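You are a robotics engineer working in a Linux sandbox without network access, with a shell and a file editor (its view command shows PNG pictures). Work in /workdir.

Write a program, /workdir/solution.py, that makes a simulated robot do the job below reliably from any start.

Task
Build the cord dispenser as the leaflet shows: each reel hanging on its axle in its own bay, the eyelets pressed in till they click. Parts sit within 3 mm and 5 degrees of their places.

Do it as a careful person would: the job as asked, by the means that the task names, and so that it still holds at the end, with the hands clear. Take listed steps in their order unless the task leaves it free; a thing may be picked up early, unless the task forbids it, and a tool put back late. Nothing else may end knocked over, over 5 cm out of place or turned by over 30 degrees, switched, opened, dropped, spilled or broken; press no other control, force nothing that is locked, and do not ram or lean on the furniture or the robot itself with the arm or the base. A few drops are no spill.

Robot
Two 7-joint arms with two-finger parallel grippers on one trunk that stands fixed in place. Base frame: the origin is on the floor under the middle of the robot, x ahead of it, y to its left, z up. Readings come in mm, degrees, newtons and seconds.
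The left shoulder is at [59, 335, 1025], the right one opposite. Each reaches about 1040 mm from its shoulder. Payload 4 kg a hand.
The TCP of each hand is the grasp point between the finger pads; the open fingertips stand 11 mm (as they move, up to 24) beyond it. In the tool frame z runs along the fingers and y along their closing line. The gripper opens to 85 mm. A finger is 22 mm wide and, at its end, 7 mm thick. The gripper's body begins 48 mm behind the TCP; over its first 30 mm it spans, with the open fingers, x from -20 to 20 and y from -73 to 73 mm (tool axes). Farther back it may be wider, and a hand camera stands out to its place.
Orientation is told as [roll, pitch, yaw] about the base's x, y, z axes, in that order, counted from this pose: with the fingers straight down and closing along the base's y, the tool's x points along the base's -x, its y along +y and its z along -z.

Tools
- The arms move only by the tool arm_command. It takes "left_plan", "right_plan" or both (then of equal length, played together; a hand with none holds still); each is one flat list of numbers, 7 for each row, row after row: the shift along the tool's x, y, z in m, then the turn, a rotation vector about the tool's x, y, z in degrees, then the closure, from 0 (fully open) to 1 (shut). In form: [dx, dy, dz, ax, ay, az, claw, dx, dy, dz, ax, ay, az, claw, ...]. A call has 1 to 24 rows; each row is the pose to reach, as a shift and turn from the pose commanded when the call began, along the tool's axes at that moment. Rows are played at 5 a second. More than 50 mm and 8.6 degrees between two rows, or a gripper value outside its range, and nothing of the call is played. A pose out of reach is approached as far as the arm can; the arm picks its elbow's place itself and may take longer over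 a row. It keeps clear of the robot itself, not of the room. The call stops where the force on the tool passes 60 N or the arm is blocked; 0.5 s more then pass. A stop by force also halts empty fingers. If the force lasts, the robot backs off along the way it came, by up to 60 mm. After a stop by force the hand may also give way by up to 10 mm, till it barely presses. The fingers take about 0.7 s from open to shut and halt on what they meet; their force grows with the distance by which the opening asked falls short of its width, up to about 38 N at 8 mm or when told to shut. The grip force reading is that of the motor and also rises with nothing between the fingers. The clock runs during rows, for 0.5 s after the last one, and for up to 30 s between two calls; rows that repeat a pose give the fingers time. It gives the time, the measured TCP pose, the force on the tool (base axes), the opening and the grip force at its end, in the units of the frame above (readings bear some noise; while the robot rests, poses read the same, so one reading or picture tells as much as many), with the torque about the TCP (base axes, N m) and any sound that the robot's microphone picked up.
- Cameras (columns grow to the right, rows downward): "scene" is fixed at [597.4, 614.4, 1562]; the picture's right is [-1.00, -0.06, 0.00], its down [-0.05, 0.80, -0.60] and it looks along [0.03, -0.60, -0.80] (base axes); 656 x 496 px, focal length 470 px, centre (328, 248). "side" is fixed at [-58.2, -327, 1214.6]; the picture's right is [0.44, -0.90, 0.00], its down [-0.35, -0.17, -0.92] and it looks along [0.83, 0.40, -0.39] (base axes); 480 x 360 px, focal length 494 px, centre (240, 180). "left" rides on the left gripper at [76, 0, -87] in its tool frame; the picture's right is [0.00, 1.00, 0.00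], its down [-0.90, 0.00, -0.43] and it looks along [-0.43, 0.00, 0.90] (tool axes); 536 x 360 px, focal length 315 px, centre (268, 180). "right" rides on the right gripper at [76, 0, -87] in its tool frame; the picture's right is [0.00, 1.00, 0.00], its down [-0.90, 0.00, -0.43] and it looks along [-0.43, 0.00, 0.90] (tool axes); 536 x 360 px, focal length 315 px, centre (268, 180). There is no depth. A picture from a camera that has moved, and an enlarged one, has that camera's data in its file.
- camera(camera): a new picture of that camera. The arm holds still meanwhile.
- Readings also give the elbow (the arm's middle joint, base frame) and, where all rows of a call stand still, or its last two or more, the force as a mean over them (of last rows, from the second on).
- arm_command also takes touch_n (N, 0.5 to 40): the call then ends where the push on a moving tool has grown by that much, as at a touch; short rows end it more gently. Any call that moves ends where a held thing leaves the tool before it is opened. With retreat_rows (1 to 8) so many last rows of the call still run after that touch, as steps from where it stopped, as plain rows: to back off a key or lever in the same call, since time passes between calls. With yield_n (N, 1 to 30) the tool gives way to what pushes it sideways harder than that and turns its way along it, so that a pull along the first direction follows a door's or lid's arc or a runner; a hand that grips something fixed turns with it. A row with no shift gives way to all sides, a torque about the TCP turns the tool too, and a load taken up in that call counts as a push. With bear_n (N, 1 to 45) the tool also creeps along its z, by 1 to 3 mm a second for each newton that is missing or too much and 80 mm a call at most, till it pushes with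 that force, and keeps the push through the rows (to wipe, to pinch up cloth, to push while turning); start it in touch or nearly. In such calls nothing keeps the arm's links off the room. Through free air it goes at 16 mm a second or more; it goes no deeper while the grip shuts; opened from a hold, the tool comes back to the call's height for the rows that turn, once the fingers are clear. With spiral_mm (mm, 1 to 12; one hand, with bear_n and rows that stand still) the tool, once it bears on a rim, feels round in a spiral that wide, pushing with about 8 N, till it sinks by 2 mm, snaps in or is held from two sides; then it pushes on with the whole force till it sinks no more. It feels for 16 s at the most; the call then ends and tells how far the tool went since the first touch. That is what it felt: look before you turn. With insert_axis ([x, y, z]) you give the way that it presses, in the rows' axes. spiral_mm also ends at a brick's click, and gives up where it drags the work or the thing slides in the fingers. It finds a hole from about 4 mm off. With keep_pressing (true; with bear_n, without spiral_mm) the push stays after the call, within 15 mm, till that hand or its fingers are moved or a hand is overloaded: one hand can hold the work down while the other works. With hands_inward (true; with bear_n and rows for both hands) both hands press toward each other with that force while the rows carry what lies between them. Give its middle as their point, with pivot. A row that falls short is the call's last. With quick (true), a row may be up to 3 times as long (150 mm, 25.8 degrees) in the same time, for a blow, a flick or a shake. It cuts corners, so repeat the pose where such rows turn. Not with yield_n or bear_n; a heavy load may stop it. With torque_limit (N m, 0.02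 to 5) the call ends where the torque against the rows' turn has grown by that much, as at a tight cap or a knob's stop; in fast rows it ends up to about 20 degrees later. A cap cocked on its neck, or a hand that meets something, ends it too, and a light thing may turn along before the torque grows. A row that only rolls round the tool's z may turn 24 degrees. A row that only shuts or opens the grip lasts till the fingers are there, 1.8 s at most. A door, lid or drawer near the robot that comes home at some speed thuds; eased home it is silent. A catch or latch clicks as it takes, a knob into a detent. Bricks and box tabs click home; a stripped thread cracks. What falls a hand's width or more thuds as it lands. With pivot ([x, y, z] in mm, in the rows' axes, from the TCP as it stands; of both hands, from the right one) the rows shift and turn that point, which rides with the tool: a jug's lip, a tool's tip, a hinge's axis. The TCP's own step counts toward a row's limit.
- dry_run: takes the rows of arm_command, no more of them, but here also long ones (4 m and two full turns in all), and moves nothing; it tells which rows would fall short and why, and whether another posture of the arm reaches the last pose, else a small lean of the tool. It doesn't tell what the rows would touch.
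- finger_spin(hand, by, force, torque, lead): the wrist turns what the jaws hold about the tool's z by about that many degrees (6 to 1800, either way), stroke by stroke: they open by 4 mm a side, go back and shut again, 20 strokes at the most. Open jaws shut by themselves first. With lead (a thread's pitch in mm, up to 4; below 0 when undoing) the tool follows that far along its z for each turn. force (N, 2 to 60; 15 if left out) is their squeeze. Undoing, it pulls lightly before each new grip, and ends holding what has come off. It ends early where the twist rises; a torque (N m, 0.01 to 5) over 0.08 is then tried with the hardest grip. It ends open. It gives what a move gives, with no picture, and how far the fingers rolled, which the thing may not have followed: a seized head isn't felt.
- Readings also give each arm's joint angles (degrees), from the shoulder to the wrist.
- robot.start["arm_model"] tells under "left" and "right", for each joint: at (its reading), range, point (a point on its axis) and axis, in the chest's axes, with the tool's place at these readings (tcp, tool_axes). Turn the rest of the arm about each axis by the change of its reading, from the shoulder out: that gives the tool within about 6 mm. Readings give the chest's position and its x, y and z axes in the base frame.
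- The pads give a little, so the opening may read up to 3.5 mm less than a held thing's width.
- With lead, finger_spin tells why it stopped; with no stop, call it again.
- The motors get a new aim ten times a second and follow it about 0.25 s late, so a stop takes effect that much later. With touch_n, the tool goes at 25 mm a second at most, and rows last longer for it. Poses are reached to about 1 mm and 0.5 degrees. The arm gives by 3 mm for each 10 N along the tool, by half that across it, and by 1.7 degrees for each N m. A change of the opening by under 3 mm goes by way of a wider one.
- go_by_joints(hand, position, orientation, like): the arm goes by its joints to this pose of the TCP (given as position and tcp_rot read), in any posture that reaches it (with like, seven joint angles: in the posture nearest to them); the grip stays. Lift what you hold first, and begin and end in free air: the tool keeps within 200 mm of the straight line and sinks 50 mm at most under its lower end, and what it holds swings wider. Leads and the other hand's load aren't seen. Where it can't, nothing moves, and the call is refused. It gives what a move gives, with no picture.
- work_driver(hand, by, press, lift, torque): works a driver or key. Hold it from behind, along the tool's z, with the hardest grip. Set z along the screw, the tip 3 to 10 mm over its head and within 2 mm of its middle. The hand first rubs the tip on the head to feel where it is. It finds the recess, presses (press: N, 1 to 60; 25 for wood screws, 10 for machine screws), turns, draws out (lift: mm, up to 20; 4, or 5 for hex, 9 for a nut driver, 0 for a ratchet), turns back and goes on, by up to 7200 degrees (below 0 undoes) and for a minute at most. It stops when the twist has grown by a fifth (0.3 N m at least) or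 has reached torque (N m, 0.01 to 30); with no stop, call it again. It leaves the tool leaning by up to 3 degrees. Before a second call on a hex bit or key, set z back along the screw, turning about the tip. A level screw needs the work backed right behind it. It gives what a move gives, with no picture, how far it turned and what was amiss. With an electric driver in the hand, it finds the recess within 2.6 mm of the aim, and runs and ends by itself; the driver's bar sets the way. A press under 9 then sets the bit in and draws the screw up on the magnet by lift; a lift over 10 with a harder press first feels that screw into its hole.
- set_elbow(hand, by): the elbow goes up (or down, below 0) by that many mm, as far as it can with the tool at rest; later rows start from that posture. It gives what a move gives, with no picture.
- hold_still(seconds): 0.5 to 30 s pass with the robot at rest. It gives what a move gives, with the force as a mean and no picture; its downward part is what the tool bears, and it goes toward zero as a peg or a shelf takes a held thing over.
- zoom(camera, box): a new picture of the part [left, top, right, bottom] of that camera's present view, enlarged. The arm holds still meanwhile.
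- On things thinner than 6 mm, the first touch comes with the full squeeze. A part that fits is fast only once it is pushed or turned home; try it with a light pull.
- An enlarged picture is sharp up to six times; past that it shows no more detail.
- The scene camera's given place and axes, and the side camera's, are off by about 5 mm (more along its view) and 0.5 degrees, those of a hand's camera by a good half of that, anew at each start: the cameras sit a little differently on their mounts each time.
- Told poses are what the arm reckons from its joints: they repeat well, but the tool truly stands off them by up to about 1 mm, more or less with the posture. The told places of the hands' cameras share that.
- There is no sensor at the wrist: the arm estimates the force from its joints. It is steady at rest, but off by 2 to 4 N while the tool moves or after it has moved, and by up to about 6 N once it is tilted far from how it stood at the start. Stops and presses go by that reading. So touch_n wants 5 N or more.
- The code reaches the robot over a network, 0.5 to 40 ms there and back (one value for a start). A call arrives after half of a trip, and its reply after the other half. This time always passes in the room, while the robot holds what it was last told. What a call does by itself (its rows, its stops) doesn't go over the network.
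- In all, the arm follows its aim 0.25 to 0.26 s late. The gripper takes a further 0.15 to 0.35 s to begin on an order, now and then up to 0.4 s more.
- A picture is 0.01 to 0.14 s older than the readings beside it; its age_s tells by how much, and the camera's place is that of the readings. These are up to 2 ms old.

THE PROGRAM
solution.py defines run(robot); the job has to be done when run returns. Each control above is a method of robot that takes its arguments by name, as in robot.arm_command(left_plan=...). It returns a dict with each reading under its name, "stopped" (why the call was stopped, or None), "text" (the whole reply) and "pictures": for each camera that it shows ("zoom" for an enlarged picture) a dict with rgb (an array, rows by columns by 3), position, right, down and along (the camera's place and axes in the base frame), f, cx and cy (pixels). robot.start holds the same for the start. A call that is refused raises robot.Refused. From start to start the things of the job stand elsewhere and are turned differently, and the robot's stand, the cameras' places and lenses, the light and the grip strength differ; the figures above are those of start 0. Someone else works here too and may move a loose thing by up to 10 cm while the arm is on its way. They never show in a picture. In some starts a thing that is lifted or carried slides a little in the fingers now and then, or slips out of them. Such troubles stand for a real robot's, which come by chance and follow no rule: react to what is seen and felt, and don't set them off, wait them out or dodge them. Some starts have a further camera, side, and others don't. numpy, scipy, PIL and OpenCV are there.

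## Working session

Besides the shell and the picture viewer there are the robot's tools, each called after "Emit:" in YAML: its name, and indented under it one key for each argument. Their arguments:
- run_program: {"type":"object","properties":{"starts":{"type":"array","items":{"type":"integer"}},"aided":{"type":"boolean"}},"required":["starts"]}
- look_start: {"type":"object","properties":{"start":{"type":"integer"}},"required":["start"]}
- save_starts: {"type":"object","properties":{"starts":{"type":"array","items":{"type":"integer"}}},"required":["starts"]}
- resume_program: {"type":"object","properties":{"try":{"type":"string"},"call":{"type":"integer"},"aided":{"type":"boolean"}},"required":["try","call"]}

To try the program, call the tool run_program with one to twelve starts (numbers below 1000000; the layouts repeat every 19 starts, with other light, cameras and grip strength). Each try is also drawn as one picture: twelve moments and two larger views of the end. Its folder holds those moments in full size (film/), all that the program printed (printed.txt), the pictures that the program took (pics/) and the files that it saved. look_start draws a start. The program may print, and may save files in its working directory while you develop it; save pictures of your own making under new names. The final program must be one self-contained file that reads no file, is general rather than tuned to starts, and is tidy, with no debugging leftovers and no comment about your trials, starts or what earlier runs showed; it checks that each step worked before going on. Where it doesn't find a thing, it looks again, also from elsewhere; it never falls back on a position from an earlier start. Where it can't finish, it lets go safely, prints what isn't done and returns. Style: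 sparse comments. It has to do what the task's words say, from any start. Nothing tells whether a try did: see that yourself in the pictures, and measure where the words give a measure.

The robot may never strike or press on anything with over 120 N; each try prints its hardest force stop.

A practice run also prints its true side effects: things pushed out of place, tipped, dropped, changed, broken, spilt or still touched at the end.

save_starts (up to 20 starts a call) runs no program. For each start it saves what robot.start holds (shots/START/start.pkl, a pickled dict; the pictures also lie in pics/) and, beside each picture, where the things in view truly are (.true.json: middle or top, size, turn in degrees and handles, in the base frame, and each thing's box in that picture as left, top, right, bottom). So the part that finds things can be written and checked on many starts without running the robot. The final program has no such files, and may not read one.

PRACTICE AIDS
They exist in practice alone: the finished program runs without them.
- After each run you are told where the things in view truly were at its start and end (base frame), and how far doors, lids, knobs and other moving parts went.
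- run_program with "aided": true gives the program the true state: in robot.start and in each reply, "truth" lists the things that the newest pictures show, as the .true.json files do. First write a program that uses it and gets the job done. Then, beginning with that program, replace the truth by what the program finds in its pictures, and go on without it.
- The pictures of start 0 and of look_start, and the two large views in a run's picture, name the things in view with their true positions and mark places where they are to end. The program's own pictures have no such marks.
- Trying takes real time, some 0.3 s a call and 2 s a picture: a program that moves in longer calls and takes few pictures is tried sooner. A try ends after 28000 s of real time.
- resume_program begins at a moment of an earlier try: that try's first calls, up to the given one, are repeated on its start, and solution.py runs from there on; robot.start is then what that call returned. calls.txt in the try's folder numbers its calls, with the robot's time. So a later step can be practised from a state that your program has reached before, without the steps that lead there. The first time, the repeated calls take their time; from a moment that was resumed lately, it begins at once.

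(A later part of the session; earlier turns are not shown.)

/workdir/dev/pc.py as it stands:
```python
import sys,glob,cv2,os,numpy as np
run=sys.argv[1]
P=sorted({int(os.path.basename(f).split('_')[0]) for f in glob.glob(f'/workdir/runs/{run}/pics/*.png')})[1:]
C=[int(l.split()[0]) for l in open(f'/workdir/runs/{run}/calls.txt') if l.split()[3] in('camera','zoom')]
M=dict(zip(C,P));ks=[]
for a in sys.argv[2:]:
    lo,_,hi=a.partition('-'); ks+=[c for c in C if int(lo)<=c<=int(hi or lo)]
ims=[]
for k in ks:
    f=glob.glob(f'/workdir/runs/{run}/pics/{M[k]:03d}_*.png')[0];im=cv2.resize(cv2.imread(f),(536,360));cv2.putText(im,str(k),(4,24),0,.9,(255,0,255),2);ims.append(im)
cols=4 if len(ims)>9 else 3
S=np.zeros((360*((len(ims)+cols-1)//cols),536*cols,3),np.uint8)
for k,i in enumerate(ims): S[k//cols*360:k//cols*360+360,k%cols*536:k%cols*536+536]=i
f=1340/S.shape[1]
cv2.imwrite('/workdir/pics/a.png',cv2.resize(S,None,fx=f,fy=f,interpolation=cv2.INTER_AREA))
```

```bash
cd /workdir; grep -l "out of reach" runs/*/dbg.txt 2>/dev/null | tr '\n' ' '; echo; grep -c "SETBACK.*out of reach" runs/0[23]*/dbg.txt | grep -v ":0" ; ls runs/*/dbg.txt | wc -l; for d in runs/037_* runs/038_* runs/036_* runs/035_*; do echo "$(basename $d) $(awk '{c=substr($4,1,1); if(c=="a")c="."; printf "%s", c}' $d/calls.txt | cut -c95-260)"; done; grep -n "def freedom_at" -A8 solution.py;  grep -n "def nearest_fit" -A6 solution.py; grep -n "^def fit" -A48 solution.py
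```

```text
runs/009_start1/dbg.txt runs/009_start3/dbg.txt runs/009_start5/dbg.txt runs/009_start7/dbg.txt runs/009_start8/dbg.txt runs/010_start4/dbg.txt runs/013_start10/dbg.txt runs/013_start14/dbg.txt runs/013_start15/dbg.txt runs/013_start18/dbg.txt runs/015_start25/dbg.txt runs/017_start117/dbg.txt runs/018_start123/dbg.txt runs/018_start132/dbg.txt runs/020_start213/dbg.txt 
124
037_start318406 ....c....z.......c.c.c......c....c.......c.c.c......c....c.......c.c.c......c....z.......cz.cz.cz.........z.........cz.cz.cz........z.......cz.cz.cz..........z......z
037_start52871 .......c.....z.......c.c.c.......c.....z.........c.c.c......c....c.........c.c.c..c...c......c..........c.........c.c.c......c...c...c.......c.c.c......c....z........
037_start612 c...z.....c.c.c......c...z.......c.c.c......c....c.......c.c.c......c...c...c.......c.c.c......c....z.........cz.cz.cz.........z.........cz.cz.cz........z.......cz.cz
037_start613 ...c.c.c.......c....z.......c.c.c......c....c.......c.c.c......c...c...c.......c.c.c......c....z.......cz.cz.cz........z.......cz.cz.cz........z.......cz.cz.cz.......
037_start614 c....z..........c.c.c......c....z.......c.c.c......c....z.......c.c.c......c....c.........c.c.c......c....c.......c.c.c......c....z.........cz.cz.cz.........z........
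037_start615 ......c.c.c......c....c.......c.c.c......c...c...c.......c.c.c......c....z.........cz.cz.cz.........z.......cz.cz.cz........z.......cz.cz.cz.........z........c.cz.cz.
037_start616 c....z........c.c.c..c....z.....c.c.c......c....z.......c.c.c......c....c.........c.c.c......c...c...c...........c.c.c......c....z.......cz.cz.cz.........z.......cz.c
037_start617 ......c....z.......c.c.c.......c....c.......c.c.c......c....c.......c.c.c......c....z.......cz.cz.cz.........z.......cz.cz.cz........z.......cz.cz.cz.........z......z
037_start618 .....c.c.c......c.....z.......c.c.c.......c....c.........c.c.c......c...c...c.......c.c.c......c....z.......cz.cz.cz.........z.......cz.cz.cz........z.......cz.cz.cz.
037_start623 ....c.c.c......c....c.......c.c.c......c...c...c.......c.c.c......c....z.......cz.cz.cz.........z.......cz.cz.cz.........z.......cz.cz.cz.........z......zc.....c.c.c.
037_start7310 ......c....z.......c.c.c.......c....z........c.c.c.c...z.......c.c.c....c........c....c.......c.c.c......c...c...c.......c.c.c.c......c....z.......cz.cz.cz........z..
037_start777215 .....c.c.c......c....c.........c.c.c......c...c...c.......c.c.c......c....z.......cz.cz.cz.........z.......cz.cz.cz........z.......cz.cz.cz.........z......zc....c.c.c
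038_start1234 .......c....z.......c.c.c......c....c.........c......c........c.......c.c.c..c...c........c.c.c..c...c...........c.........c.c.c.c...c.........c......c........c......
038_start123456 c....c.......c.....z.........c.c.c......c....c.........c.c.c......c...c...c.......c.c.c......c....z.........cz.cz.cz.........z.......cz.cz.cz.........z.......cz.cz.cz
038_start45678 .c.c......c....z.......c.c.c......c....c.........c.c.c......c...c...c.......c.c.c......c....z.........cz.cz.cz.........z.........cz.cz.cz........z.......cz.cz.cz.....
038_start654321 ..c.c.c.......c....c.........c.c.c......c...c...c.......c.c.c......c....z.........cz.cz.cz.........z.......cz.cz.cz........z.......cz.cz.cz.........z......zc.....c.c.
038_start700 ......c.c.c......c....c.......c.c.c......c...c...c.......c.c.c......c....z.........cz.cz.cz........z.......cz.cz.cz........z.......cz.cz.cz.........z......zc.....c.c.
038_start701 c...z.....c.c.c.......c....c.......c.c.c......c...c...c.......c.c.c......c....z.......cz.cz.cz.........z.......cz.cz.cz........z........cz.cz.cz..........z........zc.
038_start702 .c.c.c......c....c.........c.c.c......c...c...c.......c.c.c......c....z.......cz.cz.cz.........z.......cz.cz.cz........z.......cz.cz.cz.........z......zc.....c.c.c.c.
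038_start703 .....c...z........c.c.c......c....c.........c.c.c......c...c...c.......c.c.c......c....z.......cz.cz.cz........z.......cz.cz.cz........z.......cz.cz.cz.........z.....
038_start704 c.c......c...z.......c.c.c......c....c.........c.c.c......c...c...c.......c.c.c......c....z.......cz.cz.cz.........z.......cz.cz.cz........z.......cz.cz.cz..........z
038_start705 ......c.....z.........c.c.c......c....z.......c.c.c.......c....c.........c.c.c......c...c...c.......c.c.c......c....z.......cz.cz.cz.........z.........cz.cz.cz.......
038_start706 .c....z........c.c.c......c....c.......c.c.c......c...c...c.......c.c.c......c....z.......cz.cz.cz.........z.......cz.cz.cz........z.......cz.cz.cz..........z......zc
038_start9876 .....c.c.c......c....c.......c.c.c......c...c...c.......c.c.c......c....z.......cz.cz.cz.........z.......cz.cz.cz.........z.........cz.cz.cz..........z.........c.cz.c
036_* 
035_start600 ...c.....z........c.c.c......c....c.......c.c.c......c...c...c.......c.c.c......c....z.......cz.cz.cz........z.........cz.cz.cz........z.......cz.cz.cz.........z.....
035_start601 ..c....z.......c.c.c.......c...c...z........c.c.c.c.......c..c...c.........c.c.c......c...c...c.......c.c.c......c....z.......cz.cz.cz........z.........cz.cz.cz......
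035_start602 ........c.c.c......c....c.........c.c.c......c....c.......c.c.c......c....z.........cz.cz.cz.........z.......cz.cz.cz.........z.......cz.cz.cz..........z......zc...c.
035_start603 ....c.c.c......c....c.......c.c.c......c...c...c.......c.c.c......c....z.......cz.cz.cz.........z.........cz.cz.cz........z.......cz.cz.cz..........z........zc.....c.
035_start604 ......c....z.......c.c.c.......c....z.........c.c.c.c....z.....c.c.c......c....c.......c.c.c......c....c.......c.c.c......c....z.......cz.cz.cz.........z.......cz.cz.
035_start605 ....c.c.c......c....c.......c.c.c......c...c...c.......c.c.c......c....z.........cz.cz.cz.........z.......cz.cz.cz.........z.......cz.cz.cz.........z......zc.....c.c.
035_start606 .....c.c.c......c....c.......c.c.c......c...c...c.......c.c.c......c....z.......cz.cz.cz........z.......cz.cz.cz........z........cz.cz.cz.........z........zc...c.c.c.
035_start607 .c.c.c......c....c.........c.c.c......c...c...c.......c.c.c......c....z.......cz.cz.cz.........z.......cz.cz.cz.........z.......cz.cz.cz.........z......zc.....c.c.c.c
035_start608 .....c.c.c......c....c.......c.c.c......c...c...c.......c.c.c......c....z.......cz.cz.cz.........z.......cz.cz.cz........z.........cz.cz.cz..........z......zc....c.c.
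035_start609 .c......c....z.......c.c.c.......c....c.........c.c.c......c...c...c.......c.c.c......c....z.........cz.cz.cz.........z.......cz.cz.cz.........z.......cz.cz.cz.......
035_start610 c....z.......c.c.c......c....c.........c.c.c......c...c...c.......c.c.c......c....z.......cz.cz.cz........z.........cz.cz.cz.........z.......cz.cz.cz..........z......
035_start611 ...c.c.c.......c....c.......c.c.c......c...c...c.......c.c.c......c....z.........cz.cz.cz........z.......cz.cz.cz........z.......cz.cz.cz.........z........zc.....c.c.
645:def freedom_at(pose, across, along, tilt, spin, axis=Z):
646-    """Spreads across and along an axis, and of turns off it and about it, told in a pose's own axes."""
647-    share = (axis @ pose[:3, :3]) ** 2
648-    return np.r_[across + (along - across) * share, tilt + (spin - tilt) * share]
649-
650-
651-def match(views, kind, pose, freedom, others=()):
652-    """Fits a part's edges; the score also counts its colour."""
653-    pose, score = fit(views, kind.shape, pose, freedom * kind.telling, others, finest=0.5)
436:def nearest_fit(trials, guess):
437-    """The best of several fits; of nearly equal ones, that nearest to the guess."""
438-    return max(trials, key=lambda trial: trial[1] - 0.005 * norm(place(trial[0]) - place(guess)))
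439-
440-
441-# ---------------------------------------------------------------- finding parts anywhere in a picture
442-
407:def fit(views, shape, pose, freedom, others=(), finest=0.2):
408-    """Moves a pose till the shape's edges lie on the pictures'. Returns it with a score from 0 to 1.
409-
410-    freedom tells how far the pose may plausibly be off, along and about its own axes.
411-    """
412-    start, freedom = pose, np.maximum(freedom, 1e-4)
413-    stiffness = np.diag(1 / freedom ** 2)
414-    levers = np.sqrt((shape.points ** 2).sum(1).mean() - (shape.points ** 2).mean(0))
415-    spread = np.hypot(freedom[:3].max(), (np.radians(freedom[3:]) * levers).max())
416-    for stage, slack in enumerate(np.geomspace(max(spread / 3, 0.5), finest, 4)[[0, 0, 1, 2, 3]]):
417-        matches = [Match(view, shape, pose, 3 * slack if stage else 3 * spread, others) for view in views]
418-        matches = [m for m in matches if len(m.local) > 5]
419-        if not matches:
420-            return start, 0.0
421-        if stage == 0:
422-            votes = sum(m.votes(pose, SCATTER * freedom, slack) for m in matches)
423-            pose = pose @ from_twist(freedom * SCATTER[np.argmax(votes * (1 - 0.004 * (SCATTER ** 2).sum(1)))])
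424-            continue
425-        trust = np.concatenate([m.trust for m in matches])
426-        noise = np.concatenate([np.hypot(slack, 0.5 / m.scale) for m in matches])
427-        slopes = np.vstack([m.slopes(pose) for m in matches])
428-        for _ in range(4):
429-            miss, agree = (np.concatenate(c) for c in zip(*(m.misses(pose, slack) for m in matches)))
430-            weighted = slopes.T * (agree * trust / noise ** 2)
431-            pull = weighted @ miss - stiffness @ to_twist(inv(start) @ pose)
432-            pose = pose @ from_twist(np.linalg.solve(weighted @ slopes + stiffness, pull))
433-    return pose, rating(agree, trust, np.vstack([m.across for m in matches]))
434-
435-
436-def nearest_fit(trials, guess):
437-    """The best of several fits; of nearly equal ones, that nearest to the guess."""
438-    return max(trials, key=lambda trial: trial[1] - 0.005 * norm(place(trial[0]) - place(guess)))
439-
440-
441-# ---------------------------------------------------------------- finding parts anywhere in a picture
442-
443-TABLE = 740.0
444-WORK_AREA = np.array([[440, -440], [990, 550]])
445-
446-# Middle and spread of log(red / green), log(green / blue) and log(green), counted from the table's grey.
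447-COLOURS = {
448-    "beech": ((0.17, 0.31, -0.15), (0.10, 0.16, 0.8)),
449-    "wood": ((0.25, 0.22, -0.7), (0.18, 0.24, 1.3)),
450-    "black": ((-0.04, -0.06, -1.3), (0.12, 0.13, 0.85)),
451-    "white": ((-0.02, -0.03, 0.5), (0.10, 0.10, 0.5)),
452-    "steel": ((-0.02, -0.03, 0.15), (0.10, 0.10, 0.7)),
453-    "brass": ((0.3, 1.1, -0.4), (0.2, 0.55, 1.0)),
454-    "red": ((1.1, -0.1, -1.1), (0.55, 0.3, 1.0)),
455-    "yellow": ((0.14, 1.4, -0.1), (0.17, 0.7, 0.8)),awk: fatal: cannot open file `runs/036_*/calls.txt' for reading: No such file or directory
```

```bash
cd /workdir; python3 dev/pc.py 038_start1234 141 238 262 148 245 264
```

```text
(no output)
```

View /workdir/pics/a.png

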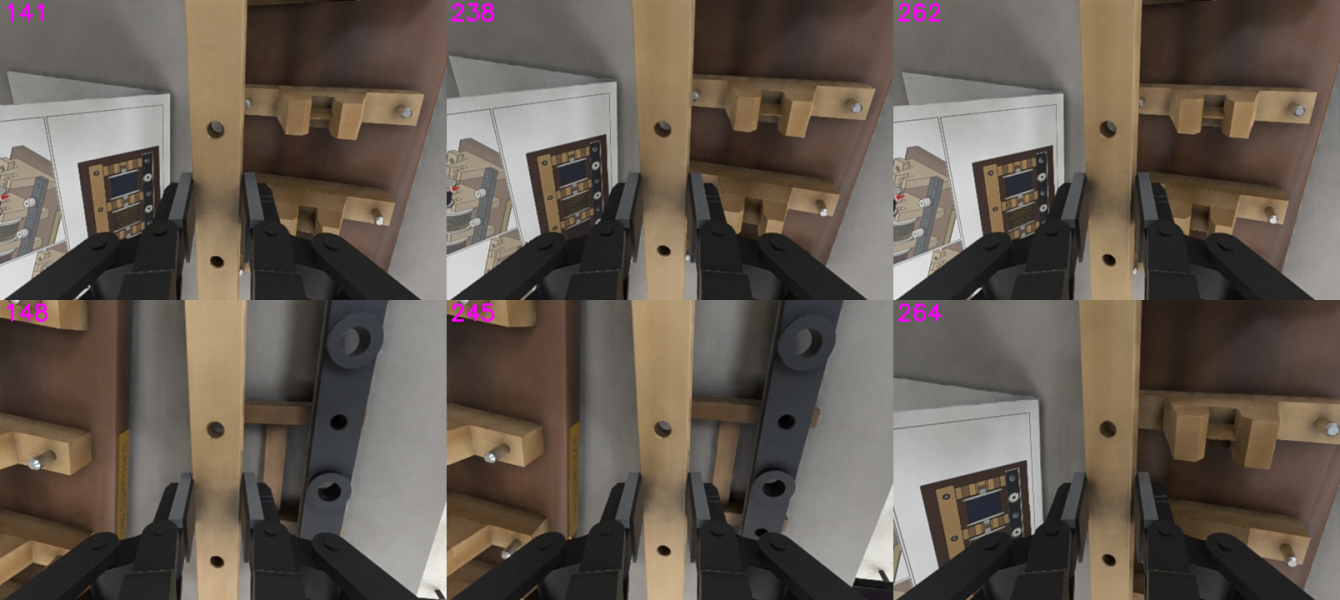

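```bash
cd /workdir; for s in 037_start614 038_start45678 038_start704; do awk '{c=substr($4,1,1); if(c=="a")c="."; printf "%s", c; if(NR%100==0) printf " %d\n", NR}' runs/$s/calls.txt; echo; done; python3 dev/pc.py 038_start705 58-101; cp pics/a.png pics/a1.png; python3 dev/pc.py 038_start123456 90-109 318-337; cmp solution.py runs/038_start654321/solution.py && echo identical; python3 dev/unused.py; grep -n "dbg\|open(\|truth\|pickle" solution.py; wc -l solution.py
```

```text
zzzz..c.c.c.c..c.c..c.cz.cz.cz.c.cz.cz.cz.c.cz.cz.cz.c.cz.cz.cz.cz.cz.cz....z.....c.c.c.......c....z 100
..........c.c.c......c....z.......c.c.c......c....z.......c.c.c......c....c.........c.c.c......c.... 200
c.......c.c.c......c....z.........cz.cz.cz.........z.........cz.cz.cz........z.......cz.cz.cz....... 300
.cz.cz...z......zc.....c.c.c.c.c......z..............c.c.c....c..cz.cz...z......zc.....c.c.c.c.c.... 400
..z...............c.c.c....c..cz.cz...z......zc...c.c.c.c.c......z..............c.c.c....c.
zzzz..c.c.c.c..c.c..c.cz.cz.cz....z.....c.c.c.......c.....z.......c.c.c......c.....z.........c.c.c.. 100
....c....z.......c.c.c......c....c.........c.c.c......c...c...c.......c.c.c......c....z.........cz.c 200
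z.cz.........z.........cz.cz.cz........z.......cz.cz.cz.........z......zc.....c.c.c.c.c......z...... 300
..........c.c.c....c...z......zc.....c.c.c.c.c......z..............c.c.c....c...z......zc...c.c.c.c. 400
c......z................c.c.c....c.
zzzz..c.c.c.c..c.c..c.cz.cz.cz....z.......c.c.c......c.....z.......c.c.c......c.....z.......c.c.c... 100
...c...z.......c.c.c......c....c.........c.c.c......c...c...c.......c.c.c......c....z.......cz.cz.cz 200
.........z.......cz.cz.cz........z.......cz.cz.cz..........z......zc...c.c.c.c.c.......z............ 300
..c.c.c....c....z........zc.....c.c.c.c.c......z..............c.c.c....c...z......zc.....c.c.c.c.c.. 400
....z................c.c.c....c.
identical
unused ['run']
undefined set()
1840 solution.py
```

View /workdir/pics/a1.png

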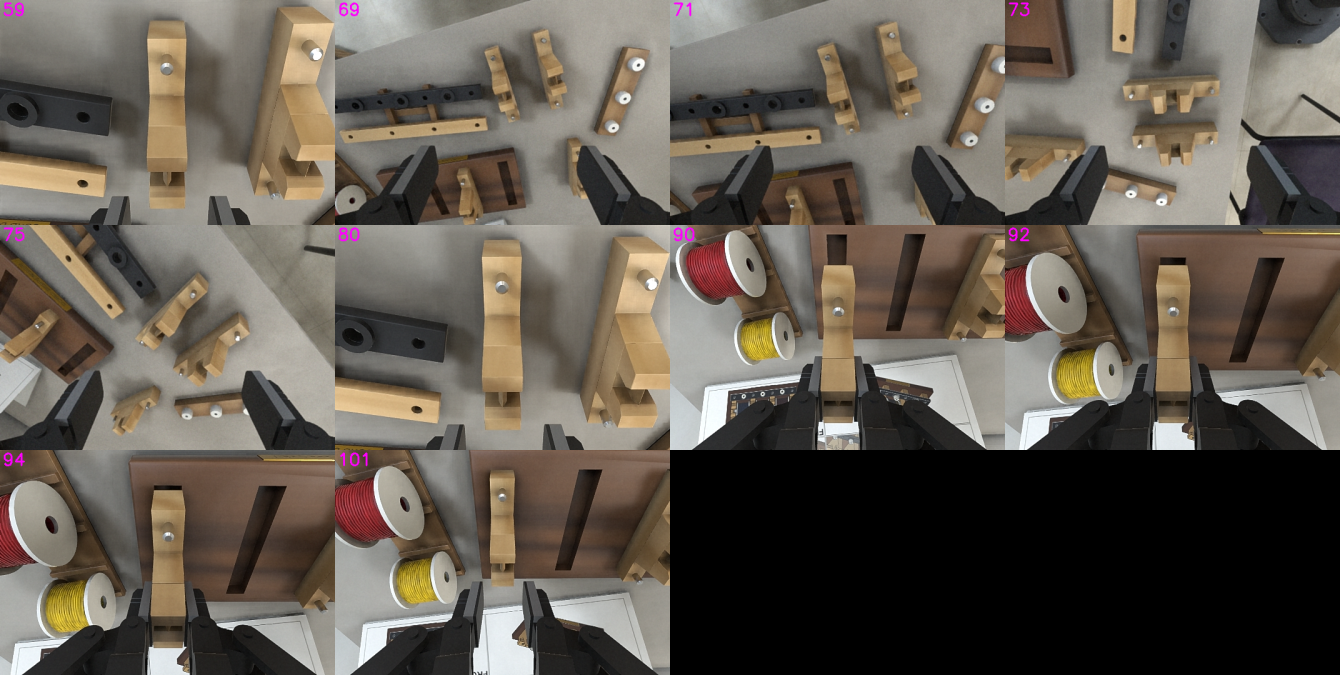

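View /workdir/pics/a.png

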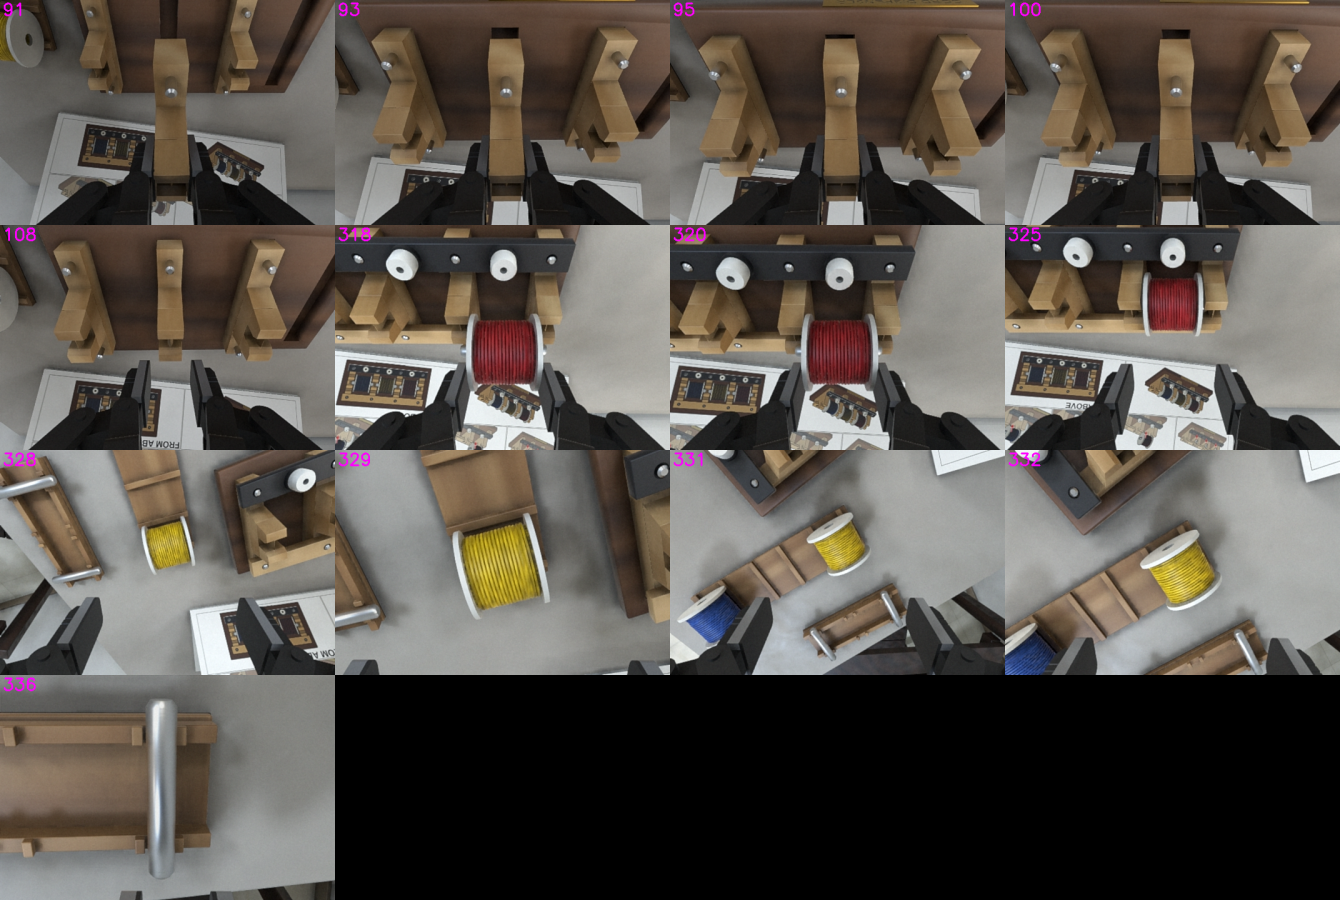

